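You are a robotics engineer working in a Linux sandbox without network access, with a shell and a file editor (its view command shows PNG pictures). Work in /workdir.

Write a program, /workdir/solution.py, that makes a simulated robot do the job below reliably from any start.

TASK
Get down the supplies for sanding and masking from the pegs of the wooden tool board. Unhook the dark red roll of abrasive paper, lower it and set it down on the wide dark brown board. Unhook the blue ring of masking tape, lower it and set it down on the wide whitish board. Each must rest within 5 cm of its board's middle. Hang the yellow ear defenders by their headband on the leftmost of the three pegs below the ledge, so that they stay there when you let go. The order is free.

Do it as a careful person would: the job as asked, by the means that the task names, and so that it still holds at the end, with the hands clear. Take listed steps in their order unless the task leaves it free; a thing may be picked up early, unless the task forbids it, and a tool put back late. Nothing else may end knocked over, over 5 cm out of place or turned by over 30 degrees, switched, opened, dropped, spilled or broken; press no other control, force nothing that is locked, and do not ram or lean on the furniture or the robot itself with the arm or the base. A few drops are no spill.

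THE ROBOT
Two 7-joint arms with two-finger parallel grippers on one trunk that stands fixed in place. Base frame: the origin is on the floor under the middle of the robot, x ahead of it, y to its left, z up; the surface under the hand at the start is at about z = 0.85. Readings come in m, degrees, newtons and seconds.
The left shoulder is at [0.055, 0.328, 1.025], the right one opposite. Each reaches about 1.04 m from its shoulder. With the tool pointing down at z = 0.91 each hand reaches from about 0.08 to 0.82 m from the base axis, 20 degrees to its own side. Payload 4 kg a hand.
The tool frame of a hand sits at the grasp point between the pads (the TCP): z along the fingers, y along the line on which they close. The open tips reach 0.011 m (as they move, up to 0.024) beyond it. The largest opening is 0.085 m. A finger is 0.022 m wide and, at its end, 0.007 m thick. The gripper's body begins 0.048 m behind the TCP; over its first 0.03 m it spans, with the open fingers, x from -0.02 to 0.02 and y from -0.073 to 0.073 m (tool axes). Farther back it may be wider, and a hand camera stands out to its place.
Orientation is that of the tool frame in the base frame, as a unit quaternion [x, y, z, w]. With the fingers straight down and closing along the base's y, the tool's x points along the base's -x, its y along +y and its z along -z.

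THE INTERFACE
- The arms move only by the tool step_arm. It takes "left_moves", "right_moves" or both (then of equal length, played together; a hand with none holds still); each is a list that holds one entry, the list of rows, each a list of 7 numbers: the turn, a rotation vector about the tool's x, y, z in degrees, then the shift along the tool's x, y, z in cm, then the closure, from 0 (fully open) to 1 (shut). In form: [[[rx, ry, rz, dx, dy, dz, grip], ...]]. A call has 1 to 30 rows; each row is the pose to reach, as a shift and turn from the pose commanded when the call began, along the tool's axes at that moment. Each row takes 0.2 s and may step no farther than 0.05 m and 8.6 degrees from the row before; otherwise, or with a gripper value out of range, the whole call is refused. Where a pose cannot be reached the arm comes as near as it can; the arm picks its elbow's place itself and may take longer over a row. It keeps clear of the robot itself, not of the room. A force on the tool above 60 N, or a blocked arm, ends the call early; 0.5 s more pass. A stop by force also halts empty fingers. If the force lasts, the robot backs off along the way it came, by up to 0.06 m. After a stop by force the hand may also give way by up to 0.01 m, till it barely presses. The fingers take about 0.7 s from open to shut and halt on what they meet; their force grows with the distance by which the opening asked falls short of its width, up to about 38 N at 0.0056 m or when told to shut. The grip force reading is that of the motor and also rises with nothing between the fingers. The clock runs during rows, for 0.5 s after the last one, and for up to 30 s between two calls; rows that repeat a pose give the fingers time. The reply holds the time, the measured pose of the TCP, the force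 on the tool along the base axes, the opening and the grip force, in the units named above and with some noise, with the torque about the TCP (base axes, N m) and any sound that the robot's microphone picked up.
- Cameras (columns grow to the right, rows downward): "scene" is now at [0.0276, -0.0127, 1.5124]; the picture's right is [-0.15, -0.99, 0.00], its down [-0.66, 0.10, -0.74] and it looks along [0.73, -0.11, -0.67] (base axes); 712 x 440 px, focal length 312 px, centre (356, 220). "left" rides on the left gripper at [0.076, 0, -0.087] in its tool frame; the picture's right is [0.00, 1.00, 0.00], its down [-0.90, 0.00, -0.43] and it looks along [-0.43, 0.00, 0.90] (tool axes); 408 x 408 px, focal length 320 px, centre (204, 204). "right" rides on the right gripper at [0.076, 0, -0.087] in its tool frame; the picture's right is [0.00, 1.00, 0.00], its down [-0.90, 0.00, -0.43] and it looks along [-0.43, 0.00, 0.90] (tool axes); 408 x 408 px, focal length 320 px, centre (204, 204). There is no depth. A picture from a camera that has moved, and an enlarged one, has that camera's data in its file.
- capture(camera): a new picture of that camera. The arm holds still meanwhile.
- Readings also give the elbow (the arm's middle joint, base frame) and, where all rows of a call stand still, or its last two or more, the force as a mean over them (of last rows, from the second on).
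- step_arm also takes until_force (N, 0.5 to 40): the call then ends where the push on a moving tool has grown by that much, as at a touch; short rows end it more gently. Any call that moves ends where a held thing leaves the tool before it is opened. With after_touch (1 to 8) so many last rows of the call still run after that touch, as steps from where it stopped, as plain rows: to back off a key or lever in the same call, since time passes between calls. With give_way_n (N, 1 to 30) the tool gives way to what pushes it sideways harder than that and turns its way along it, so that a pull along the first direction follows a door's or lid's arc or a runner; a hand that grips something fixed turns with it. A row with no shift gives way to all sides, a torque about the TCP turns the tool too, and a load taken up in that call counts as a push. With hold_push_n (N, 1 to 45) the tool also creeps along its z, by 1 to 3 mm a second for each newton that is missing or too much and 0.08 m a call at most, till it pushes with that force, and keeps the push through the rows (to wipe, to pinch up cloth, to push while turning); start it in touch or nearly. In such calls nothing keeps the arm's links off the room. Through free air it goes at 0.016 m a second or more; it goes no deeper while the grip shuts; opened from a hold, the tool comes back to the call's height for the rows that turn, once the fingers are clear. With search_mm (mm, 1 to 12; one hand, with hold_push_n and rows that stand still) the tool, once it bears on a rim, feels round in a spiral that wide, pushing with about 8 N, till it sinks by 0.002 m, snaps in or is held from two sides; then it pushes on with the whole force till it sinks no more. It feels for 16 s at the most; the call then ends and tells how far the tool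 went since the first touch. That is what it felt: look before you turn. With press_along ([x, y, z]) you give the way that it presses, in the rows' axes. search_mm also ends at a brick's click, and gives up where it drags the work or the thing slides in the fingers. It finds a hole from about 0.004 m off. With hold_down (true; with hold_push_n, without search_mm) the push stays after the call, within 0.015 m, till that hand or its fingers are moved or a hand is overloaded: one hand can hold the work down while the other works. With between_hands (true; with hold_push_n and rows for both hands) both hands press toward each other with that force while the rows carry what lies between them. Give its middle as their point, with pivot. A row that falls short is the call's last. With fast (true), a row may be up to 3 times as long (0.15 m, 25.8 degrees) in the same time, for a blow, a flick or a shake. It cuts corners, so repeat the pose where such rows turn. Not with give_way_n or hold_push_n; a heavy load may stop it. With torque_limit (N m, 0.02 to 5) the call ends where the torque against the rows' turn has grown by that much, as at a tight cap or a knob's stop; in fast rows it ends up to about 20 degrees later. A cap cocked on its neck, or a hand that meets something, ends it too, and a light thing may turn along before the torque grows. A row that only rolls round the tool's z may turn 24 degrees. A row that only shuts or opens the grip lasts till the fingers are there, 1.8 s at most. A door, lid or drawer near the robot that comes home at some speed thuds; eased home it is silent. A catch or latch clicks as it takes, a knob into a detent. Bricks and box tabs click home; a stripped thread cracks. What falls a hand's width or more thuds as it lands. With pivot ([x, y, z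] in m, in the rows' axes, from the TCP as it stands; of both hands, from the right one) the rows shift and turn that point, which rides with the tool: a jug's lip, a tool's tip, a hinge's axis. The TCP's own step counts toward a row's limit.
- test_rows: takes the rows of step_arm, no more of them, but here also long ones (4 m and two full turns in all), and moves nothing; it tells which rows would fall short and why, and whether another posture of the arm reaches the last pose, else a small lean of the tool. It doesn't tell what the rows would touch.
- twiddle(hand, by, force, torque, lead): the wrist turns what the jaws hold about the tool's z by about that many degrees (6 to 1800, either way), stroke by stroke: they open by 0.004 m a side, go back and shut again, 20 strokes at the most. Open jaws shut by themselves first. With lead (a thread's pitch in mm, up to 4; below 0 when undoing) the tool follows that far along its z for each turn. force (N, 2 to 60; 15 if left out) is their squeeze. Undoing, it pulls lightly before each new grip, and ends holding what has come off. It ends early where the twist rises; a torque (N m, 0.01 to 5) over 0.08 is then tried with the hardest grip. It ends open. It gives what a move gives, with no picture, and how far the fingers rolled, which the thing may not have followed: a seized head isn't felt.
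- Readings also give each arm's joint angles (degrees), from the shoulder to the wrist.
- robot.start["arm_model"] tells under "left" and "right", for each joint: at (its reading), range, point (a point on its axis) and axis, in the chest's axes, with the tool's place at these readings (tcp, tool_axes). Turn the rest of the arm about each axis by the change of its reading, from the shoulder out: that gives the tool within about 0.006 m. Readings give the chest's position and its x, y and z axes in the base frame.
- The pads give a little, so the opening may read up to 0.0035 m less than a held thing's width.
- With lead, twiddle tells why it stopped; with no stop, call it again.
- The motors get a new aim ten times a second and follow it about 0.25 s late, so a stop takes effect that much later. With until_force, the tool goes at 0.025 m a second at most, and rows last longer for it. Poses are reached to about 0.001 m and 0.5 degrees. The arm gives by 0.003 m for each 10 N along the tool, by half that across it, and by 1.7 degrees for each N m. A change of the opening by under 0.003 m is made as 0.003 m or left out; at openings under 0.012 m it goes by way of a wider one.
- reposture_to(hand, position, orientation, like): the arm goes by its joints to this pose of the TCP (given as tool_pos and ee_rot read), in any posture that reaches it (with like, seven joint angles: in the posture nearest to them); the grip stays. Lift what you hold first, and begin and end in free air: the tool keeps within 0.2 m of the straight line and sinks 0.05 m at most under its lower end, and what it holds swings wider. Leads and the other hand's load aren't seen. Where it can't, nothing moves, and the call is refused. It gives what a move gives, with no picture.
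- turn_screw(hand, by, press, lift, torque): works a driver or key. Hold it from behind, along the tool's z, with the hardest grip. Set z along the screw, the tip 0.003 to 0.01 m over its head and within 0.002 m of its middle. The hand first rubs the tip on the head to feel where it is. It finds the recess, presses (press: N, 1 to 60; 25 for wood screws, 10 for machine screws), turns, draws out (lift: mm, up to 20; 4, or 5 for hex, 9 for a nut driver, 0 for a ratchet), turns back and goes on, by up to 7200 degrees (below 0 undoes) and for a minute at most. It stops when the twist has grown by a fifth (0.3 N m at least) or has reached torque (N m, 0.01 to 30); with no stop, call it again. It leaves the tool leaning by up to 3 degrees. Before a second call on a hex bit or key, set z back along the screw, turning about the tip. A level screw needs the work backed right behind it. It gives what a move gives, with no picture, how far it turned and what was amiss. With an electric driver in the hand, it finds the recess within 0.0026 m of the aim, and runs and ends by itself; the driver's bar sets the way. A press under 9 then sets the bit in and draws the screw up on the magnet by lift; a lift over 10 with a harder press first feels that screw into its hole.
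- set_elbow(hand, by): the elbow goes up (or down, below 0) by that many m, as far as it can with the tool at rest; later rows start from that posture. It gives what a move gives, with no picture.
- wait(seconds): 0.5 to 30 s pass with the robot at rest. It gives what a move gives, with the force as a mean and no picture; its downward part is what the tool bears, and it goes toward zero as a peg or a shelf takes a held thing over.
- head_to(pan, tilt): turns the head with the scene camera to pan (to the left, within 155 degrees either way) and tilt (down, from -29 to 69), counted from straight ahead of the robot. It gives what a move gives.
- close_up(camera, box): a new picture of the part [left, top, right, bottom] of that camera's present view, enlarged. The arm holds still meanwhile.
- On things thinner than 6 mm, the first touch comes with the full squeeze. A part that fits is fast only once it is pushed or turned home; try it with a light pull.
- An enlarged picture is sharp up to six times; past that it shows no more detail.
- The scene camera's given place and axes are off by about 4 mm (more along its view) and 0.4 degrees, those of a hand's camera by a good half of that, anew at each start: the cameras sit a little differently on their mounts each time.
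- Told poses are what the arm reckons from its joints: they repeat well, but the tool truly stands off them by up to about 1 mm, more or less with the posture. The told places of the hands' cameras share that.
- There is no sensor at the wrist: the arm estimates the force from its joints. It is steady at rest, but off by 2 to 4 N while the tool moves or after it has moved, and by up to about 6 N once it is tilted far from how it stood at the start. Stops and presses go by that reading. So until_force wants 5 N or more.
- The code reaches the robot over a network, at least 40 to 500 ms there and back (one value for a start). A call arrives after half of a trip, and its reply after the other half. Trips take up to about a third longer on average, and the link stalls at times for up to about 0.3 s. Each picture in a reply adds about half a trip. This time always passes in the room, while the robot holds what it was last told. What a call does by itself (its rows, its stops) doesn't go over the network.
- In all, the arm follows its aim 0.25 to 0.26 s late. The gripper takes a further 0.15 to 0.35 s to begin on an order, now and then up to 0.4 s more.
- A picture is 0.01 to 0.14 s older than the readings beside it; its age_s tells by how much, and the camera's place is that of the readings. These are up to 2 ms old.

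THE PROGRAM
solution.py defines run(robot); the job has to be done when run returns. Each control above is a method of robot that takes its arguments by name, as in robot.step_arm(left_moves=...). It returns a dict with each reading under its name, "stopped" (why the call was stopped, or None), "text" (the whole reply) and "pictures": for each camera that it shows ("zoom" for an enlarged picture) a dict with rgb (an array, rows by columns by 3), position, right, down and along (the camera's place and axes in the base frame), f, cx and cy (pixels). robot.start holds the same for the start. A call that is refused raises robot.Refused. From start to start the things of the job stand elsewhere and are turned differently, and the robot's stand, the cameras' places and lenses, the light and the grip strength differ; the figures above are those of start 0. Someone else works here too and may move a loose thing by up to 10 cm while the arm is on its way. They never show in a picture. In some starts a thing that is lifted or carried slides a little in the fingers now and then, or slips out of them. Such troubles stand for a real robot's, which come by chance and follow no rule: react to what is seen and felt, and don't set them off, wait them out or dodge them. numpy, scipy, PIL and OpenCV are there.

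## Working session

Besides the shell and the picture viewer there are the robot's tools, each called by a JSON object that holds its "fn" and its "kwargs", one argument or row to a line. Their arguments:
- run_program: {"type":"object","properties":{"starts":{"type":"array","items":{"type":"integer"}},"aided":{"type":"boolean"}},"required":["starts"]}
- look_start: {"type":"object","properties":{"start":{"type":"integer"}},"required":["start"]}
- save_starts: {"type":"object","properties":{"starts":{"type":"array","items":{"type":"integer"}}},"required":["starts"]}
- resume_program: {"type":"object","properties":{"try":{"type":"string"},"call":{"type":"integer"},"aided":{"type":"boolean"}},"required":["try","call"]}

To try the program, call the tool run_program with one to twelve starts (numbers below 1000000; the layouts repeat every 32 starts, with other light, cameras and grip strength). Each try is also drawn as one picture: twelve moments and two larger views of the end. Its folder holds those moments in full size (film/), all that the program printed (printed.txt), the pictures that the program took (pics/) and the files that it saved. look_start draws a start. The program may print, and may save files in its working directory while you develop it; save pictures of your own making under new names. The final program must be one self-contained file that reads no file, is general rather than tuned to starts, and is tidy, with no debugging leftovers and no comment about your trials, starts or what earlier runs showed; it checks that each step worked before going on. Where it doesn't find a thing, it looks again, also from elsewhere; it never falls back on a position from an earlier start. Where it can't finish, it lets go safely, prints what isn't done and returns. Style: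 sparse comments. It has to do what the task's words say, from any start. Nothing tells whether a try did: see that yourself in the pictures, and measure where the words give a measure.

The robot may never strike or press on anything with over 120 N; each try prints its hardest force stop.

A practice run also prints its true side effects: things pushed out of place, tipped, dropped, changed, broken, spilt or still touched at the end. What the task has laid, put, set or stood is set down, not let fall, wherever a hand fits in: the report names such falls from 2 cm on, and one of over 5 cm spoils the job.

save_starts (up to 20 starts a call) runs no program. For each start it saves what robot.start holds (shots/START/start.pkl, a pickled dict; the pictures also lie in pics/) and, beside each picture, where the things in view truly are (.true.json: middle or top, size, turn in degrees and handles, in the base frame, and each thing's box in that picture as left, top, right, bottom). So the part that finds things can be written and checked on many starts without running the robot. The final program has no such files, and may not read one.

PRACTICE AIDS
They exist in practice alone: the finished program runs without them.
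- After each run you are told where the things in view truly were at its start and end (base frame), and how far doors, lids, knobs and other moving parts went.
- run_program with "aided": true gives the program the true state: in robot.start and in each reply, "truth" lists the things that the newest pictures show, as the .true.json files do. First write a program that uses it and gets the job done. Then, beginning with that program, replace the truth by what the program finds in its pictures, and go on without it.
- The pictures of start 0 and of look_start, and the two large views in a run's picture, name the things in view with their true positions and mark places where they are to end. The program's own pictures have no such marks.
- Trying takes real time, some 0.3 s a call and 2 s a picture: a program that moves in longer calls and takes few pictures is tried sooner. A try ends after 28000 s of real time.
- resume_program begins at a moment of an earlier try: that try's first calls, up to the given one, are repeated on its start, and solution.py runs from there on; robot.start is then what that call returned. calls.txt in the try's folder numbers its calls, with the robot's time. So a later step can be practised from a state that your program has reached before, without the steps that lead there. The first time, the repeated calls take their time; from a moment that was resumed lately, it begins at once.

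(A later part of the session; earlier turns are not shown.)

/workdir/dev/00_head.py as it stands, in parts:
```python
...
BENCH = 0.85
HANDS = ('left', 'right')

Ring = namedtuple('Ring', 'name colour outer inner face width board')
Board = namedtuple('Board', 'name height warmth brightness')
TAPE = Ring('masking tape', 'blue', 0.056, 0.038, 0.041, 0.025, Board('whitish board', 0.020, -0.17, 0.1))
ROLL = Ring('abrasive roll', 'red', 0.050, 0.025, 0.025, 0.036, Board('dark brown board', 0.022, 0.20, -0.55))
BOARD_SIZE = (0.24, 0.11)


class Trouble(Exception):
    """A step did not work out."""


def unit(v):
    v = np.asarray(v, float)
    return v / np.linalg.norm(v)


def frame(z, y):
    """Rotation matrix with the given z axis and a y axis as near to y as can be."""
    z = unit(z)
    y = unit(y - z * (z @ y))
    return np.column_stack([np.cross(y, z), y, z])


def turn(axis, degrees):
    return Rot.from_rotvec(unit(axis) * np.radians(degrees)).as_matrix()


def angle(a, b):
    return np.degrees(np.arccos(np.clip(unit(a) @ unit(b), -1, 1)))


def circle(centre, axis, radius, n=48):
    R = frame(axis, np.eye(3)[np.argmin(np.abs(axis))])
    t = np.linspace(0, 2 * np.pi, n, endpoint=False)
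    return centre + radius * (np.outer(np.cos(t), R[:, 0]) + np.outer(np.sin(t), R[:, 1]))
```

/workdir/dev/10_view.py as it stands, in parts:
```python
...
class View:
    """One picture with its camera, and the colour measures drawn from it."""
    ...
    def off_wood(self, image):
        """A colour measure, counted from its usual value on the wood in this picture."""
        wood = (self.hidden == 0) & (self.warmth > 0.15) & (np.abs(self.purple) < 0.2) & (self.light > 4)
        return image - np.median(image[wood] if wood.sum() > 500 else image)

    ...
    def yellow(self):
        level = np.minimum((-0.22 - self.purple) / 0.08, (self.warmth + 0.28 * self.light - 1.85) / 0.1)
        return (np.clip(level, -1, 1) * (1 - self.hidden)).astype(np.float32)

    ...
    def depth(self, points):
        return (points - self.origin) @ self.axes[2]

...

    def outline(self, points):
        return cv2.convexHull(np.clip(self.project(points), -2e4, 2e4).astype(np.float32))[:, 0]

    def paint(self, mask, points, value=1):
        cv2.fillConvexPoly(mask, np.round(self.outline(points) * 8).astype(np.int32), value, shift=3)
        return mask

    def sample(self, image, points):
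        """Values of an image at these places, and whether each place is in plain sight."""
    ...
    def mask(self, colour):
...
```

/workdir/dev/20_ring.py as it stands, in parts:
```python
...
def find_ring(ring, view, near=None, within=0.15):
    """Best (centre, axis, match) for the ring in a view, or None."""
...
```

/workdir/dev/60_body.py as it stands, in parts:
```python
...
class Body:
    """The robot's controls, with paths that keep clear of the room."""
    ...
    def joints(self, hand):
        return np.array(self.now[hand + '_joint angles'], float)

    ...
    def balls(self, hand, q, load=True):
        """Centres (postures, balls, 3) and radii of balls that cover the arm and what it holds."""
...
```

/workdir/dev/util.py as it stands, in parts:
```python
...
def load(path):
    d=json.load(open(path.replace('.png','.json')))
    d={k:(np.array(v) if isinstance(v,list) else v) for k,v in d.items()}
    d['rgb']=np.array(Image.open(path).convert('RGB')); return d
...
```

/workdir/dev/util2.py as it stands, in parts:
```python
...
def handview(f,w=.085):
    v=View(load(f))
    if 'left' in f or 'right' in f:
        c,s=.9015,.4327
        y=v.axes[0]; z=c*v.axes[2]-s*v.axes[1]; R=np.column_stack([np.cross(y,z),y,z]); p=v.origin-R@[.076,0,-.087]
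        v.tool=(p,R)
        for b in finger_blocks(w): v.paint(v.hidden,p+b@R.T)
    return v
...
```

View /workdir/tmp/a.png

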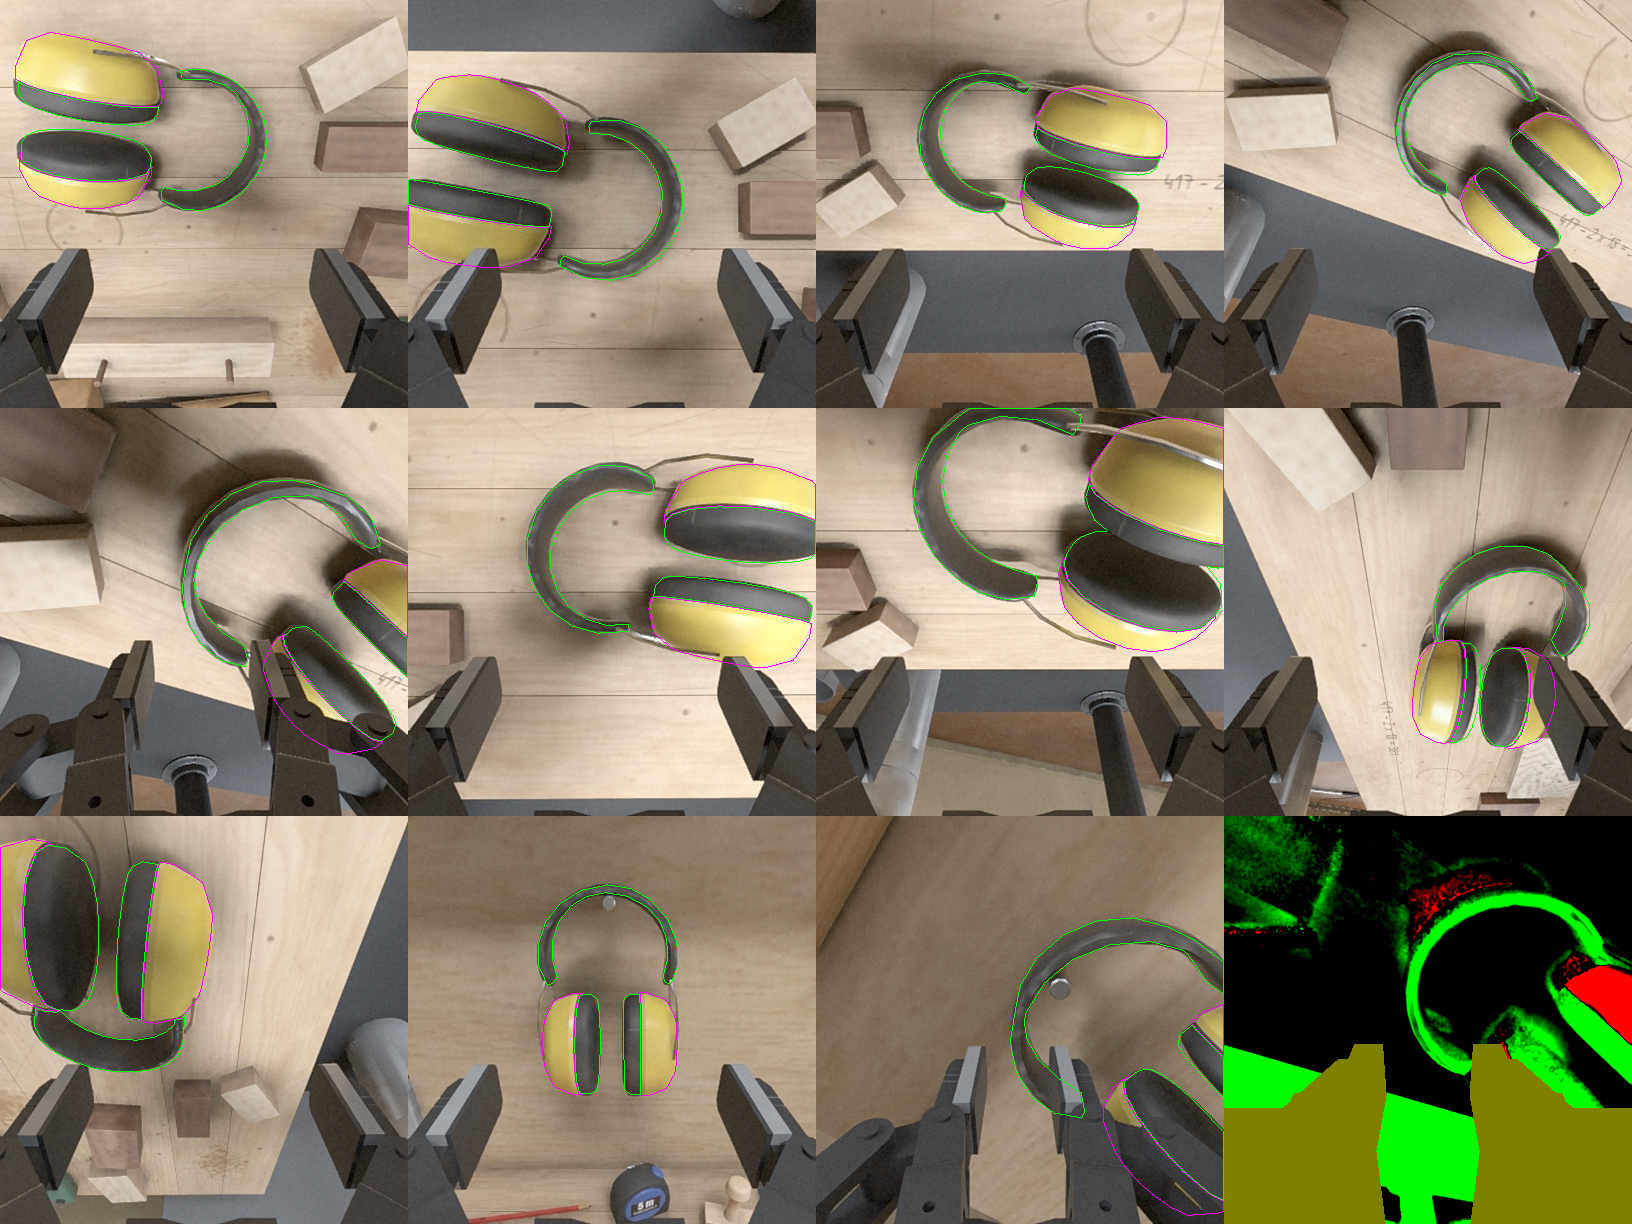

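```bash
cd /workdir; python3 - <<'EOF'
s=open('dev/00_head.py').read()
a=s.index("Ring = namedtuple"); b=s.index("class Trouble")
s=s[:a]+'''Ring = namedtuple('Ring', 'name colour outer inner face width board')
Board = namedtuple('Board', 'name pale height')
TAPE = Ring('masking tape', 'blue', 0.056, 0.038, 0.041, 0.025, Board('whitish board', True, 0.020))
ROLL = Ring('abrasive roll', 'red', 0.0495, 0.025, 0.025, 0.036, Board('dark brown board', False, 0.022))
BOARD_SIZE = np.array([0.24, 0.11])
PEG_RADIUS, PEG_SLOPE = 0.005, 5.0


'''+s[b:]
s+='''def climb(score, steps, rounds=1):
    """The offset from zero, searched in units of the given steps, with the highest score."""
    steps, x = np.asarray(steps, float), np.zeros(len(steps))
    for size in 0.5 ** np.arange(rounds):
        simplex = x + size * np.vstack([np.zeros(len(x)), np.eye(len(x))])
        x = minimize(lambda v: -score(v * steps), x, method='Nelder-Mead',
                     options={'initial_simplex': simplex, 'xatol': 0.03, 'fatol': 1e9, 'maxfev': 70 * len(x)}).x
    return x * steps


'''
open('dev/00_head.py','w').write(s)
s=open('dev/10_view.py').read()
s=s.replace('''    def outline(self''','''    def at_height(self, pixel, z):
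        ray = self.ray(pixel)
        return self.origin + ray * (z - self.origin[2]) / min(ray[2], -1e-3)

    def outline(self''')
s=s.replace("(self.warmth + 0.28 * self.light - 1.85) / 0.1)","(self.warmth + 0.28 * self.light - 1.85) / 0.1)\n        level = np.minimum(level, (self.light - 3.9) / 0.2)")
open('dev/10_view.py','w').write(s)
EOF
cat > dev/30_ear.py <<'EOF'
# ---------------------------------------------------------------- ear defenders

# Their own frame: origin in the middle of the headband's arc, y toward its crown, z across the band.
BAND_RADIUS, BAND_HALF_WIDTH, CUP_DROP = 0.054, 0.016, 0.0835
DEFENDER_BALLS = np.array([[0.03, -CUP_DROP, 0, 0.052], [-0.03, -CUP_DROP, 0, 0.052], [0, 0.02, 0, 0.045]])


def band_point(degrees, radius=BAND_RADIUS):
    return radius * np.array([np.sin(np.radians(degrees)), np.cos(np.radians(degrees)), 0])


def defender_pieces():
    """Convex pieces as (points, label): 1 is black, 2 is yellow."""
    def section(degrees):
        half = BAND_HALF_WIDTH * min(1, (142 - abs(degrees)) / 55)
        return [band_point(degrees, BAND_RADIUS + r) + Z * z for r in (-0.0025, 0.0025) for z in (-half, half)]

    def cup(*slices):
        return np.vstack([circle(np.zeros(3), X, size, 16) * [1, 0.05, 0.041] + [x, -CUP_DROP, 0]
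                          for x, size in slices])

    steps = np.linspace(-112, 112, 13)
    pieces = [(np.array(section(a) + section(b)), 1) for a, b in zip(steps, steps[1:])]
    for side in ([1, 1, 1], [-1, 1, 1]):
        pieces.append((cup((0.0135, 0.9), (0.018, 0.97), (0.0275, 0.97)) * side, 1))
        pieces.append((cup((0.0275, 1), (0.035, 1), (0.051, 0.875), (0.059, 0.59)) * side, 2))
    return pieces


DEFENDERS = defender_pieces()


def lying(x, y, yaw):
    """Their pose when they lie on the bench, on both cups and the band's edge."""
    return np.array([x, y, BENCH + 0.026]), turn(Z, yaw) @ turn(X, -10.5)


def hanging(peg):
    """Their pose on the peg with this tip."""
    axes = turn(Y, PEG_SLOPE) @ frame(-X, Z)
    return peg - axes[:, 2] * 0.033 - axes[:, 1] * (BAND_RADIUS - 0.004 - PEG_RADIUS), axes


def nudged(pose, x):
    return pose[0] + x[:3], Rot.from_rotvec(x[3:]).as_matrix() @ pose[1]


def draw_defenders(view, origin, axes):
    image = np.zeros(view.shape, np.uint8)
    placed = [(origin + points @ axes.T, label) for points, label in DEFENDERS]
    for points, label in sorted(placed, key=lambda piece: -np.linalg.norm(piece[0].mean(0) - view.origin)):
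        if view.depth(points).min() > 0.01:
            view.paint(image, points, label)
    return image


def defenders_score(views, pose, near):
    """Area, in square centimetres, that has the colour this pose calls for, less the area that has not."""
    total = 0.0
    for view in views:
        image = draw_defenders(view, *pose)
        x, y, w, h = cv2.boundingRect(image)
        box = np.s_[y:y + h, x:x + w]
        agree = 2 * view.black[box][image[box] == 1].sum() + view.yellow[box][image[box] == 2].sum()
        total += agree * (100 * view.depth(near) / view.f) ** 2
    return total


def defenders_match(view, pose):
    """Share of their visible black parts, or of the yellow ones if less, that has the right colour."""
    image = draw_defenders(view, *pose) * (1 - view.hidden)
    black, yellow = image == 1, image == 2
    share = (view.black[black] > -0.5).sum() / max(black.sum(), 100)
    return min(share, (view.yellow[yellow] > -0.5).mean()) if yellow.sum() > 0.5 * black.sum() + 1 else share


def fit_lying(views, pose):
    origin, axes = pose
    start = np.array([*origin[:2], np.degrees(np.arctan2(-axes[0, 1], axes[1, 1]))])
    return lying(*start + climb(lambda d: defenders_score(views, lying(*start + d), origin), [0.008, 0.008, 6], 2))


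def fit_loose(views, pose):
    return nudged(pose, climb(lambda d: defenders_score(views, nudged(pose, d), pose[0]),
                              [0.008] * 3 + [0.15] * 3, 3))


def refit_defenders(views, pose):
    """Flat on the bench unless another pose is clearly the better one."""
    flat = fit_lying(views, pose)
    if min(defenders_match(v, flat) for v in views) > 0.8:
        return flat
    loose = fit_loose(views, pose)
    plain, free = (defenders_score(views, p, pose[0]) for p in (flat, loose))
    return loose if free > plain + 0.2 * abs(plain) else flat


def find_defenders(view, near=None):
    """Their pose on or just over the bench, or None."""
    count, labels, stats, middles = cv2.connectedComponentsWithStats(view.mask('yellow'))
    cups = []
    for i in 1 + np.argsort(-stats[1:count, cv2.CC_STAT_AREA])[:8]:
        p = view.at_height(middles[i], BENCH + 0.05)
        area = stats[i, cv2.CC_STAT_AREA] * (view.depth(p) / view.f) ** 2
        if 3e-4 < area < 0.012 and 0.1 < p[0] < 1.2 and (near is None or np.linalg.norm(p - near) < 0.3):
            cups.append(p)
    guesses = []
    for p, yaw, side in product(cups, range(0, 360, 15), (-0.043, 0.043)):
        pose = lying(*(p + turn(Z, yaw) @ [side, CUP_DROP, 0])[:2], yaw)
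        guesses.append((defenders_score([view], pose, p), pose, p))
    best = None
    for _, pose, p in sorted(guesses, key=lambda g: -g[0])[:5]:
        pose = fit_lying([view], pose)
        score = defenders_score([view], pose, p)
        if best is None or score > best[0]:
            best = score, pose
    if best is None:
        return None
    pose = refit_defenders([view], best[1])
    return pose if defenders_match(view, pose) > 0.55 and defenders_score([view], pose, pose[0]) > 20 else None


EOF
cat > dev/40_board.py <<'EOF'
# ---------------------------------------------------------------- boards, pegs and free room

CELL = 0.004


def bench_grid(middle, half, z):
    xs, ys = (m + np.arange(-h, h, CELL) for m, h in zip(middle[:2], half))
    return np.stack(np.meshgrid(xs, ys, [z], indexing='ij'), -1)[:, :, 0]


def board_evidence(board, view, grid):
    """Per cell: 1 where it looks like the board, -1 like the bench, 0 where nothing can be told."""
    if board.pale:
        measure = -(view.warmth + 0.15 * view.light) / 0.15
    else:
        measure = (view.purple - 0.03 * view.light) / 0.11
    other = view.mask('blue') | view.mask('red') | view.mask('yellow') | (view.tint < -0.3) | (view.light < 3.3)
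    layers = np.dstack([cv2.GaussianBlur(measure, (0, 0), 1.2), cv2.dilate(other, np.ones((5, 5)))])
    values, seen = view.sample(layers.astype(np.float32), grid)
    seen &= values[..., 1] < 0.5
    level = values[..., 0]
    if seen.sum() < 200:
        return np.zeros(level.shape, np.float32)
    rough = np.percentile(level[seen], 30)
    level = level - np.median(level[seen & (level < rough + 0.5)])
    return (np.clip((level - 0.45) * 4, -1, 1) * (seen & (level < 2.2))).astype(np.float32)


def find_board(board, views, before=None):
    """The middle of the board's top and its long way, or None. With 'before' it follows a board seen earlier."""
    middle, half = (before[0], (0.27, 0.27)) if before else (np.array([0.55, 0]), (0.4, 0.9))
    grid = bench_grid(middle, half, BENCH + board.height)
    evidence = sum(board_evidence(board, view, grid) for view in views)
    cells = bench_grid(np.zeros(2), (0.16, 0.16), 0)
    best = None
    for yaw in range(0, 180, 3):
        axes = turn(Z, yaw)
        beyond = (np.abs(cells @ axes[:, :2]) - BOARD_SIZE / 2).max(-1)
        kernel = np.where(beyond < 0, 1.0, -0.7 * (beyond < 0.02)) * CELL ** 2 / BOARD_SIZE.prod()
        score = cv2.filter2D(evidence, -1, kernel.astype(np.float32), borderType=cv2.BORDER_CONSTANT)
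        if before:
            score = score - 0.4 * np.linalg.norm(grid - before[0], axis=-1) + 0.05 * abs(axes[:, 0] @ before[1])
        cell = np.unravel_index(np.argmax(score), score.shape)
        if best is None or score[cell] > best[0]:
            best = score[cell], grid[cell], axes[:, 0]
    log('board', board.name, best)  #D
    return best[1:] if best[0] > (0.25 if before else 0.6) else None


def off_board(point, place):
    """How far a point lies outside a board's outline."""
    d = point - place[0]
    return max(abs(d @ place[1]) - BOARD_SIZE[0] / 2, abs(d @ np.cross(Z, place[1])) - BOARD_SIZE[1] / 2)


def find_peg(views, near, slack):
    """The bare steel tip of a peg, and how clearly it shows in the worst of the views."""
    steps = [np.arange(-s, s, 0.001) for s in slack]
    grid = near + np.stack(np.meshgrid(*steps, indexing='ij'), -1).reshape(len(steps[0]), -1, 3)
    spots = []
    for view in views:
        size = PEG_RADIUS * view.f / view.depth(near)
        spot = cv2.GaussianBlur(view.warmth, (0, 0), 2.5 * size) - cv2.GaussianBlur(view.warmth, (0, 0), 0.6 * size)
        values, seen = view.sample(spot, grid)
        spots.append(values * seen)
    cell = np.unravel_index(np.argmax(np.sum(spots, 0) + np.min(spots, 0)), grid.shape[:2])
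    return grid[cell], min(s[cell] for s in spots)


def bare_bench(view):
    """Places on the bench, and how far each is from anything that stands on it."""
    grid = bench_grid(np.array([0.55, 0]), (0.45, 0.9), BENCH)
    odd = (np.abs(view.tint) > 0.1) | (np.abs(view.off_wood(view.purple)) > 0.07) | (view.off_wood(view.light) < -0.6)
    values, seen = view.sample(odd.astype(np.float32), grid)
    taken = cv2.medianBlur(((values > 0.5) | ~seen).astype(np.uint8), 5)
    return grid, cv2.distanceTransform(np.pad(1 - taken, 1), cv2.DIST_L2, 5)[1:-1, 1:-1] * CELL


EOF
cat > dev/t_find.py <<'EOF'
for f in ('00_head','dbg','10_view','20_ring','30_ear','40_board','50_arm','60_body','util2'): exec(open(f'dev/{f}.py').read())
def log(*a):
    global LB; LB=a
T_=[]
for s in range(20):
    st=pickle.load(open(f'shots/{s}/start.pkl','rb'))
    v=View(st['pictures']['scene'])
    class R: start=st
    b=Body(R)
    for h in HANDS:
        (c,),r=b.balls(h,b.joints(h))
        ball=np.array([unit(d) for d in product((-1,0,1),repeat=3) if any(d)])
        pts=c[:,None]+ball*r[:,None,None]*1.15
        for i in range(len(c)):
            P=pts[i:i+2].reshape(-1,3) if i<8 else np.vstack([pts[i],pts[14]]); P=P[v.depth(P)>.02]
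            if len(P)>3: v.paint(v.hidden,P)
    T={t['name']:t for t in json.load(open(f'shots/{s}/pics/000_scene.true.json'))['things']}
    t=time.time();o=[]
    for r,n in ((TAPE,'ash board'),(ROLL,'walnut board')):
        find_board(r.board,[v]);sc,p,L=LB[2];o+=[round(sc,2),(p-T[n]['centre'])[:2].round(3),round(90-abs(90-angle(L,turn(Z,T[n]['yaw'])@X)))]
    t1=time.time();e=find_defenders(v);E=T['ear defenders']
    print(s,*o,round(t1-t,1),e and ((e[0]-E['centre']-turn(Z,E['yaw'])@Y*.037+Z*.015).round(3),round(angle(e[1][:,1]*[1,1,0],turn(Z,E['yaw'])@Y),1),round(angle(e[1][:,2],Z)),round(defenders_match(v,e),2)),round(time.time()-t1,1))
    if s in (0,3,4,9,18):
        g=bench_grid([.55,0],(.4,.9),.87)
        T_.append(np.hstack([v.sample(v.rgb,g)[0][::-1,::-1]]+[np.dstack([x[::-1,::-1]]*3).astype('u1') for x in [board_evidence(r.board,v,g)*127+127 for r in (TAPE,ROLL)]+[np.clip(bare_bench(v)[1][12:212]*2500,0,255)]]))
Image.fromarray(np.vstack(T_)).save('tmp/a.png')
for f,w,r,p in [('028',.018,TAPE,(.521,-.177)),('032',.018,TAPE,(.521,-.177)),('034',.018,TAPE,(.521,-.177)),('040',.085,TAPE,(.521,-.177)),('066',.026,ROLL,(.491,-.449)),('070',.026,ROLL,(.491,-.449)),('078',.085,ROLL,(.491,-.449))]:
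    v=handview(f'runs/005_start0/pics/{f}_right.png',w)
    for d in ([0,0,0],[.05,.06,0],[0,-.09,0]):
        find_board(r.board,[v],(np.array([*p,.87])+d,Y));print(f,d,round(LB[2][0],2),LB[2][1][:2]-p,end=' | ')
    o=find_ring(r,v); print(o and (o[0].round(3),o[1].round(2),round(o[2],2)))
V=[handview(f'runs/005_start0/pics/{f}_left.png') for f in ('085','087','089')]
t=time.time();print(find_peg(V[:2],np.array([.93,0,1.23]),(.05,.015,.015)),find_peg(V,np.array([.93,0,1.23]),(.05,.015,.015)),find_peg(V,np.array([.93,0.04,1.2]),(.05,.015,.015)),time.time()-t)
v=View(load('runs/003_start0/pics/001_zoom.png'))
print(find_peg([v],np.array([.93,-.5,1.23]),(.01,.03,.03)),find_peg([v],np.array([.93,-.4,1.23]),(.01,.03,.03)))
EOF
python3 dev/t_find.py
```

```text
0 1.14 [ 0.005 -0.003] 2 0.72 [0.003 0.013] 3 0.6 (array([ 0.003, -0.004, -0.   ]), 0.1, 10, 0.91) 0.4
1 1.23 [-0.01   0.003] 1 1.3 [-0.007  0.003] 0 0.6 (array([-0.002,  0.007, -0.   ]), 0.4, 10, 0.88) 0.4
2 1.22 [0.008 0.002] 0 1.26 [0.003 0.   ] 1 0.6 (array([ 0.009,  0.003, -0.   ]), 0.6, 10, 0.94) 0.4
3 1.29 [-0.002 -0.004] 1 1.0 [-0.004  0.001] 0 0.6 (array([-0.002, -0.003, -0.   ]), 0.8, 10, 0.85) 0.4
4 1.22 [-0.016 -0.006] 0 1.18 [-0.02   0.001] 2 0.6 (array([-0.008, -0.007, -0.   ]), 1.0, 10, 0.85) 0.3
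5 1.22 [-0.008  0.002] 0 0.88 [-0.016  0.005] 1 0.6 (array([-0.002,  0.002, -0.   ]), 0.3, 10, 0.93) 0.4
6 1.17 [0.004 0.002] 0 1.12 [-0.009  0.001] 2 0.6 (array([ 0.005, -0.002, -0.   ]), 0.5, 10, 0.88) 0.3
7 1.21 [ 0.    -0.002] 0 1.27 [0.001 0.   ] 0 0.7 (array([ 0.002, -0.002, -0.   ]), 0.6, 10, 0.93) 0.4
8 1.16 [ 0.    -0.006] 3 0.49 [-0.023  0.848] 82 0.6 (array([ 0.003, -0.003, -0.   ]), 0.2, 10, 0.86) 0.4
9 1.25 [-0.009  0.002] 1 1.23 [-0.009  0.004] 1 0.6 (array([-0.003,  0.   , -0.   ]), 0.3, 10, 0.96) 0.4
10 1.2 [-0.004 -0.001] 1 1.24 [-0.004  0.004] 1 0.6 (array([ 0.003,  0.   , -0.   ]), 0.3, 10, 0.8) 0.3
11 1.23 [0.    0.002] 0 1.2 [-0.003 -0.002] 1 0.6 (array([ 0.002,  0.003, -0.   ]), 0.1, 10, 0.77) 0.5
12 1.27 [-0.005 -0.006] 0 1.27 [-0.007  0.001] 1 0.6 (array([-0.002, -0.004, -0.   ]), 0.7, 10, 0.92) 0.3
13 1.23 [-0.004  0.002] 0 1.2 [-0.005  0.004] 1 0.6 (array([ 0.002,  0.003, -0.   ]), 0.8, 10, 0.93) 0.4
14 1.23 [-0.007 -0.01 ] 2 1.24 [-0.01  -0.009] 1 0.6 (array([-0.003, -0.008, -0.   ]), 0.8, 10, 0.91) 0.3
15 1.29 [-0.011  0.006] 1 1.27 [-0.013  0.01 ] 0 0.6 (array([-0.004,  0.006, -0.   ]), 0.5, 10, 0.9) 0.3
16 1.16 [0.004 0.006] 0 1.17 [0.   0.01] 2 0.5 (array([ 0.005,  0.006, -0.   ]), 0.3, 10, 0.89) 0.3
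17 1.2 [-0.004 -0.002] 0 0.77 [-0.01   0.009] 6 0.5 (array([ 0.002, -0.003, -0.   ]), 0.2, 10, 0.93) 0.3
18 1.27 [-0.008 -0.004] 2 0.7 [-0.009  0.008] 0 0.5 (array([-0.003, -0.005, -0.   ]), 0.7, 10, 0.91) 0.3
19 1.3 [-0.012  0.002] 0 1.23 [-0.012  0.011] 1 0.5 (array([-0.005,  0.001, -0.   ]), 0.3, 10, 0.81) 0.3
028 [0, 0, 0] 0.81 [ 0.002 -0.006] | 028 [0.05, 0.06, 0] 0.79 [ 0.004 -0.006] | 028 [0, -0.09, 0] 0.78 [ 0.002 -0.008] | (array([ 0.524, -0.178,  1.003]), array([ 0.03, -0.  ,  1.  ]), 0.97)
032 [0, 0, 0] 0.45 [ 0.002 -0.002] | 032 [0.05, 0.06, 0] 0.42 [0.012 0.002] | 032 [0, -0.09, 0] 0.42 [0.01 0.  ] | (array([ 0.521, -0.175,  0.844]), array([ 0.55, -0.22, -0.8 ]), 0.82)
034 [0, 0, 0] 0.33 [0.01  0.002] | 034 [0.05, 0.06, 0] 0.31 [ 0.004 -0.002] | 034 [0, -0.09, 0] 0.32 [ 0.01 -0.08] | (array([ 0.519, -0.176,  0.826]), array([ 0.45, -0.25, -0.86]), 0.79)
040 [0, 0, 0] 1.0 [ 0.002 -0.002] | 040 [0.05, 0.06, 0] 0.96 [ 0.004 -0.002] | 040 [0, -0.09, 0] 0.95 [0.002 0.   ] | (array([ 0.524, -0.178,  0.879]), array([0.04, 0.  , 1.  ]), 0.92)
066 [0, 0, 0] 0.75 [ 0.006 -0.002] | 066 [0.05, 0.06, 0] 0.73 [ 0.004 -0.002] | 066 [0, -0.09, 0] 0.7 [0.006 0.   ] | (array([ 0.495, -0.45 ,  0.998]), array([0.02, 0.02, 1.  ]), 0.98)
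070 [0, 0, 0] 0.37 [ 0.01  -0.002] | 070 [0.05, 0.06, 0] 0.36 [ 0.008 -0.002] | 070 [0, -0.09, 0] 0.34 [0.01 0.  ] | (array([ 0.494, -0.45 ,  0.899]), array([0.01, 0.01, 1.  ]), 0.98)
078 [0, 0, 0] 0.93 [ 0.006 -0.002] | 078 [0.05, 0.06, 0] 0.92 [ 0.004 -0.002] | 078 [0, -0.09, 0] 0.88 [ 0.006 -0.004] | (array([ 0.494, -0.45 ,  0.89 ]), array([0.02, 0.02, 1.  ]), 0.89)
(array([0.926, 0.002, 1.23 ]), 0.24697843) (array([0.927, 0.002, 1.23 ]), 0.15715076) (array([0.979, 0.025, 1.212]), -0.00113457) 0.05829119682312012
(array([ 0.93 , -0.498,  1.234]), 0.27899888) (array([ 0.937, -0.414,  1.201]), 0.02381734)
```

View /workdir/tmp/a.png

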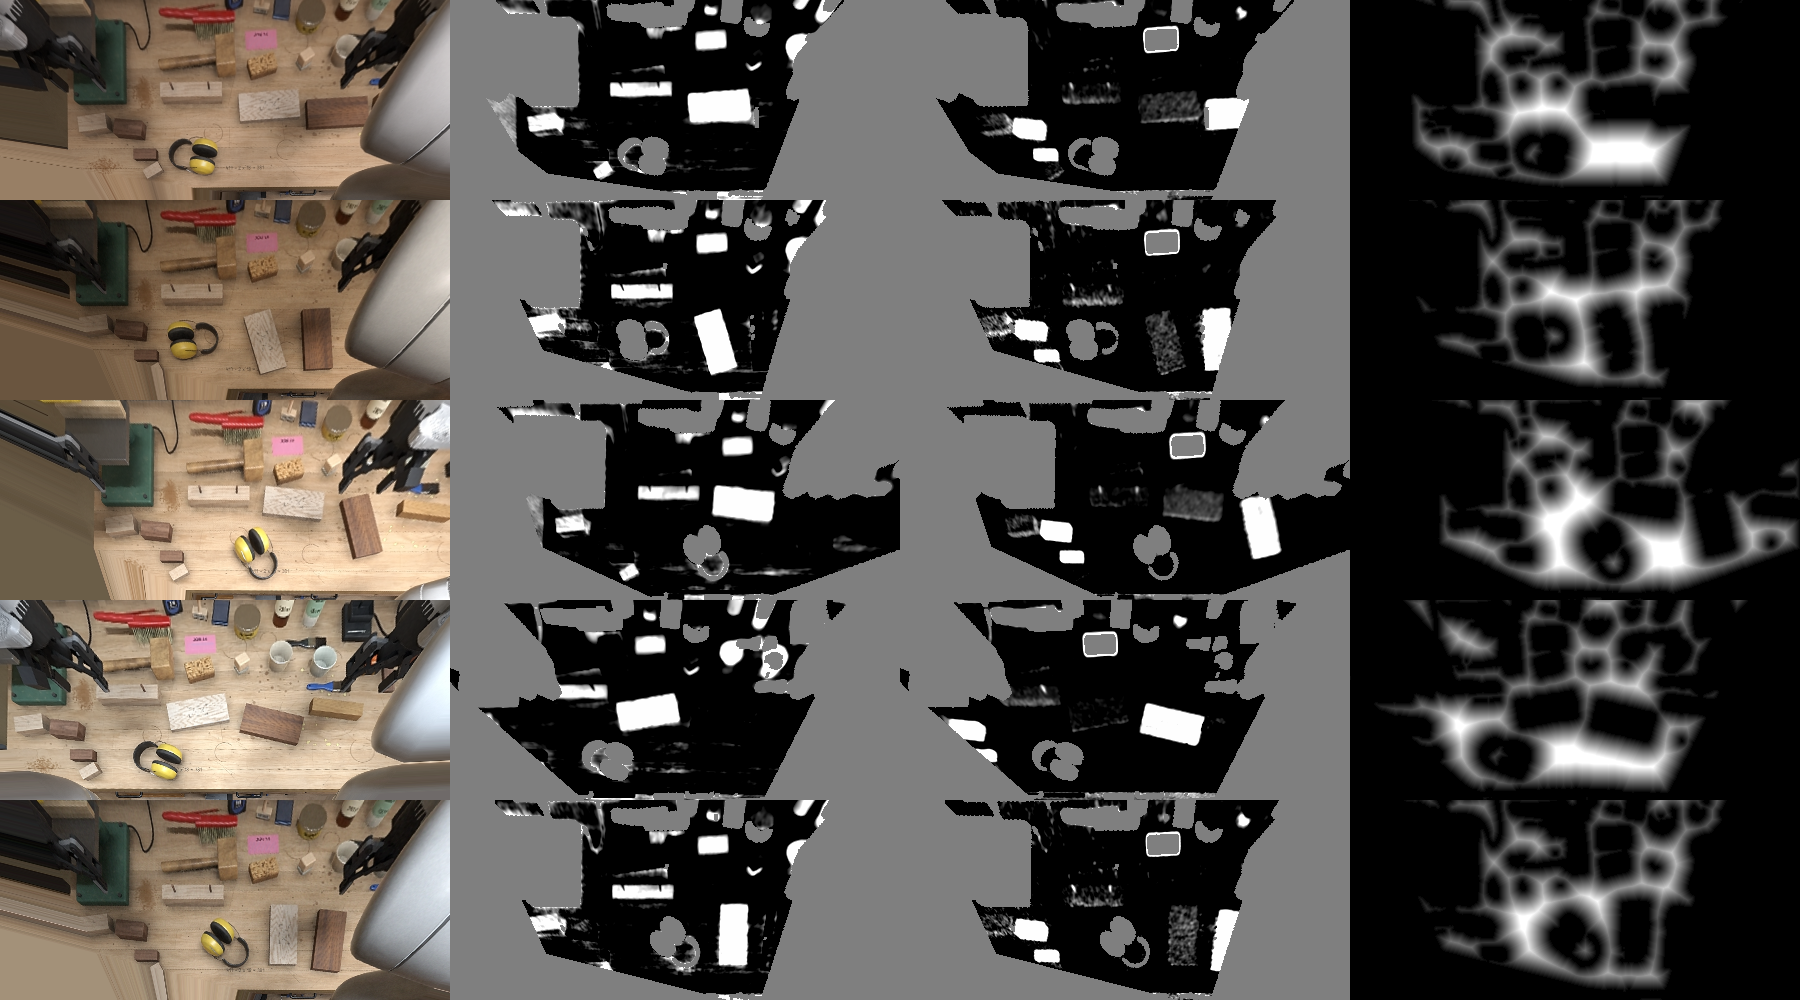

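```bash
cd /workdir; ls; ls dev; cat dev/00_head.py dev/dbg.py dev/10_view.py dev/20_ring.py
```

```text
dev
pics
runs
shots
solution.py
start0
tmp
00_head.py
10_view.py
20_ring.py
30_ear.py
40_board.py
50_arm.py
60_body.py
aided.py
base.py
dbg.py
exp1.py
kin.py
mont.py
t_cal.py
t_carve.py
t_feat.py
t_feat2.py
t_find.py
t_ring.py
util.py
util2.py
"""Take the tape and the abrasive roll off their pegs, lay them on their boards, hang up the ear defenders."""
from collections import namedtuple
from functools import cached_property
from itertools import product

import cv2
import numpy as np
from scipy.optimize import least_squares, minimize
from scipy.spatial.transform import Rotation as Rot

X, Y, Z = np.eye(3)
BENCH = 0.85
HANDS = ('left', 'right')

Ring = namedtuple('Ring', 'name colour outer inner face width board')
Board = namedtuple('Board', 'name pale height')
TAPE = Ring('masking tape', 'blue', 0.056, 0.038, 0.041, 0.025, Board('whitish board', True, 0.020))
ROLL = Ring('abrasive roll', 'red', 0.0495, 0.025, 0.025, 0.036, Board('dark brown board', False, 0.022))
BOARD_SIZE = np.array([0.24, 0.11])
PEG_RADIUS, PEG_SLOPE = 0.005, 5.0


class Trouble(Exception):
    """A step did not work out."""


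def unit(v):
    v = np.asarray(v, float)
    return v / np.linalg.norm(v)


def frame(z, y):
    """Rotation matrix with the given z axis and a y axis as near to y as can be."""
    z = unit(z)
    y = unit(y - z * (z @ y))
    return np.column_stack([np.cross(y, z), y, z])


def turn(axis, degrees):
    return Rot.from_rotvec(unit(axis) * np.radians(degrees)).as_matrix()


def angle(a, b):
    return np.degrees(np.arccos(np.clip(unit(a) @ unit(b), -1, 1)))


def circle(centre, axis, radius, n=48):
    R = frame(axis, np.eye(3)[np.argmin(np.abs(axis))])
    t = np.linspace(0, 2 * np.pi, n, endpoint=False)
    return centre + radius * (np.outer(np.cos(t), R[:, 0]) + np.outer(np.sin(t), R[:, 1]))


def climb(score, steps, rounds=1):
    """The offset from zero, searched in units of the given steps, with the highest score."""
    steps, x = np.asarray(steps, float), np.zeros(len(steps))
    for size in 0.5 ** np.arange(rounds):
        simplex = x + size * np.vstack([np.zeros(len(x)), np.eye(len(x))])
        x = minimize(lambda v: -score(v * steps), x, method='Nelder-Mead',
                     options={'initial_simplex': simplex, 'xatol': 0.03, 'fatol': 1e9, 'maxfev': 70 * len(x)}).x
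    return x * steps


import sys  #D
np.set_printoptions(precision=4, suppress=True, linewidth=250, legacy='1.25')  #D
def log(*a): print(*a)  #D
# ---------------------------------------------------------------- pictures

class View:
    """One picture with its camera, and the colour measures drawn from it."""

    def __init__(self, picture):
        self.origin = np.array(picture['position'], float)
        self.axes = np.array([picture[k] for k in ('right', 'down', 'along')], float)
        self.f = picture['f']
        self.centre = np.array([picture['cx'], picture['cy']]) - 0.5
        self.rgb = np.asarray(picture['rgb'])
        self.shape = self.rgb.shape[:2]
        r, g, b = np.log(cv2.GaussianBlur(self.rgb.astype(np.float32), (0, 0), 0.8) + 4).transpose(2, 0, 1)
        self.light, self.warmth, self.purple = g, r - b, r + b - 2 * g
        self.hidden = np.zeros(self.shape, np.uint8)

    def off_wood(self, image):
        """A colour measure, counted from its usual value on the wood in this picture."""
        wood = (self.hidden == 0) & (self.warmth > 0.15) & (np.abs(self.purple) < 0.2) & (self.light > 4)
        return image - np.median(image[wood] if wood.sum() > 500 else image)

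    @cached_property
    def tint(self):
        """Near 0 on wood, lit or shaded; well below 0 on black and on steel."""
        return self.off_wood(self.warmth + 0.28 * self.light)

    @cached_property
    def yellow(self):
        level = np.minimum((-0.22 - self.purple) / 0.08, (self.warmth + 0.28 * self.light - 1.85) / 0.1)
        level = np.minimum(level, (self.light - 3.9) / 0.2)
        return (np.clip(level, -1, 1) * (1 - self.hidden)).astype(np.float32)

    @cached_property
    def black(self):
        level = np.minimum((-0.19 - self.tint) / 0.1, (5.1 - self.light) / 0.2)
        return (np.clip(level, -1, 1) * (1 - self.hidden)).astype(np.float32)

    def depth(self, points):
        return (points - self.origin) @ self.axes[2]

    def project(self, points):
        c = (points - self.origin) @ self.axes.T
        return c[..., :2] / np.maximum(c[..., 2:], 0.005) * self.f + self.centre

    def ray(self, pixel):
        return unit(np.append((np.asarray(pixel) - self.centre) / self.f, 1) @ self.axes)

    def at_height(self, pixel, z):
        ray = self.ray(pixel)
        return self.origin + ray * (z - self.origin[2]) / min(ray[2], -1e-3)

    def outline(self, points):
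        return cv2.convexHull(np.clip(self.project(points), -2e4, 2e4).astype(np.float32))[:, 0]

    def paint(self, mask, points, value=1):
        cv2.fillConvexPoly(mask, np.round(self.outline(points) * 8).astype(np.int32), value, shift=3)
        return mask

    def sample(self, image, points):
        """Values of an image at these places, and whether each place is in plain sight."""
        uv = self.project(points).astype(np.float32)
        flat = uv.reshape(-1, 1, 2) if uv.ndim == 2 else uv
        values = cv2.remap(image, flat, None, cv2.INTER_LINEAR, borderMode=cv2.BORDER_REPLICATE)
        hidden = cv2.remap(self.hidden, flat, None, cv2.INTER_NEAREST, borderValue=1)
        seen = (hidden.reshape(uv.shape[:-1]) == 0) & (self.depth(points) > 0.02)
        return values.reshape(uv.shape[:-1] + image.shape[2:]), seen

    def mask(self, colour):
        if colour == 'blue':
            m = (self.warmth < -0.35) & (self.light > 2.6)
        elif colour == 'red':
            m = (self.purple > 0.19) & (self.warmth > 0.5) & (self.warmth < 1.5) & (self.light > 2.6)
        else:
            m = self.yellow > 0
        m = cv2.medianBlur(m.astype(np.uint8), 3)
        return cv2.morphologyEx(m, cv2.MORPH_CLOSE, np.ones((3, 3))) & (1 - self.hidden)


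def inside_by(polygon, pixels):
    """How far each pixel lies inside a convex polygon (below 0: outside)."""
    edge = np.roll(polygon, -1, 0) - polygon
    normal = edge[:, ::-1] * [-1, 1] / (np.linalg.norm(edge, axis=1, keepdims=True) + 1e-9)
    normal *= np.sign(((polygon.mean(0) - polygon) * normal).sum(1, keepdims=True))
    return (pixels @ normal.T - (polygon * normal).sum(1)).min(1)


def finger_blocks(opening):
    """Convex blocks, in the tool frame, that cover the fingers and their links."""
    tip, g = finger_tip(opening), opening / 2

    def slab(x, y0, y1, *zs):
        return np.array(list(product((-x, x), (y0, y1), zs)))

    blocks = [slab(0.0125, g - 0.002, g + 0.009, tip + 0.001, tip - 0.04),
              np.vstack([slab(0.01, g, g + 0.014, tip - 0.006), slab(0.016, g - 0.002, g + 0.022, tip - 0.046)]),
              np.vstack([slab(0.021, g - 0.004, g + 0.016, tip - 0.04), slab(0.021, 0.003, 0.03, -0.07)]),
              np.vstack([slab(0.016, g, g + 0.04, tip - 0.04), slab(0.016, 0.01, 0.073, -0.07)])]
    return blocks + [b * [1, -1, 1] for b in blocks]


def finger_tip(opening):
    return 0.024 - 0.013 * (max(opening, 0) / 0.085) ** 2.5


# ---------------------------------------------------------------- rings

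def ring_rims(ring, centre, axis, eye):
    """Points on the two outer rims, and on the coloured face's inner rim that is turned to the eye."""
    half = axis * ring.width / 2 * np.sign(axis @ (eye - centre) or 1)
    rim = circle(centre, axis, ring.outer)
    return np.vstack([rim + half, rim - half]), circle(centre + half, axis, ring.face)


def ring_mask(ring, centre, axis, view):
    body, hole = ring_rims(ring, centre, axis, view.origin)
    return view.paint(view.paint(np.zeros(view.shape, np.uint8), body), hole, 0)


def ring_match(ring, centre, axis, view, blob):
    """Overlap of a coloured blob with the part of the ring that should show."""
    model = ring_mask(ring, centre, axis, view) & (1 - view.hidden)
    return (model & blob).sum() / max((model | blob).sum(), 1)


def blob_edge(view, blob):
    rim = cv2.morphologyEx(blob, cv2.MORPH_GRADIENT, cv2.getStructuringElement(cv2.MORPH_CROSS, (3, 3)))
    rim[cv2.dilate(view.hidden, np.ones((5, 5))) > 0] = 0
    pixels = np.argwhere(rim)[:, ::-1].astype(float)
    return pixels[np.linspace(0, len(pixels) - 1, min(len(pixels), 300)).astype(int)]


def fit_ring(ring, centre, axis, edges, stiffness=1.0):
    """Pose of the ring whose outline runs along the edge pixels of (view, pixels) pairs."""
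    basis = frame(axis, np.eye(3)[np.argmin(np.abs(axis))])

    def pose(x):
        return centre + x[:3] * 0.01, unit(basis @ [x[3] * 0.2, x[4] * 0.2, 1])

    def misfit(x):
        out = [x * 0.3 * stiffness]
        for view, pixels in edges:
            body, hole = ring_rims(ring, *pose(x), view.origin)
            out.append(np.minimum(inside_by(view.outline(body), pixels), -inside_by(view.outline(hole), pixels)))
        return np.concatenate(out)

    x = np.ones(5) * 1e-3
    for loss, scale in (('soft_l1', 4), ('cauchy', 1)):
        x = least_squares(lambda d: misfit(x + d - 1), np.ones(5), loss=loss, f_scale=scale,
                          diff_step=3e-3, max_nfev=25, xtol=1e-3).x + x - 1
    return pose(x)


def find_ring(ring, view, near=None, within=0.15):
    """Best (centre, axis, match) for the ring in a view, or None."""
    count, labels, stats, _ = cv2.connectedComponentsWithStats(view.mask(ring.colour))
    best = None
    for i in 1 + np.argsort(-stats[1:count, cv2.CC_STAT_AREA])[:6]:
        blob = (labels == i).astype(np.uint8)
        pixels = blob_edge(view, blob)
        if len(pixels) < 60:
            continue
        middle, radius = cv2.minEnclosingCircle(pixels.astype(np.float32))
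        ray = view.ray(middle)
        centre = view.origin + ray * 1.05 * ring.outer * view.f / radius / (ray @ view.axes[2]) ** 1.5
        if near is not None and np.linalg.norm(np.cross(near - view.origin, ray)) > within:
            continue
        axes = [X, Z, Y, unit(X + Y), unit(X - Y), unit(X + Z), unit(X - Z), unit(Y + Z), unit(Y - Z)]
        guesses = sorted(((ring_match(ring, centre, a, view, blob), k) for k, a in enumerate(axes)), reverse=True)
        for first, k in guesses[:3]:
            if first < 0.35 or (best and best[2] > 0.88):
                break
            c, a = fit_ring(ring, centre, axes[k], [(view, pixels)])
            match = ring_match(ring, c, a, view, blob)
            plausible = c[2] > BENCH - 0.04 and (near is None or np.linalg.norm(c - near) < within)
            if plausible and match > (best[2] if best else 0.7):
                best = c, a, match
    return best
```

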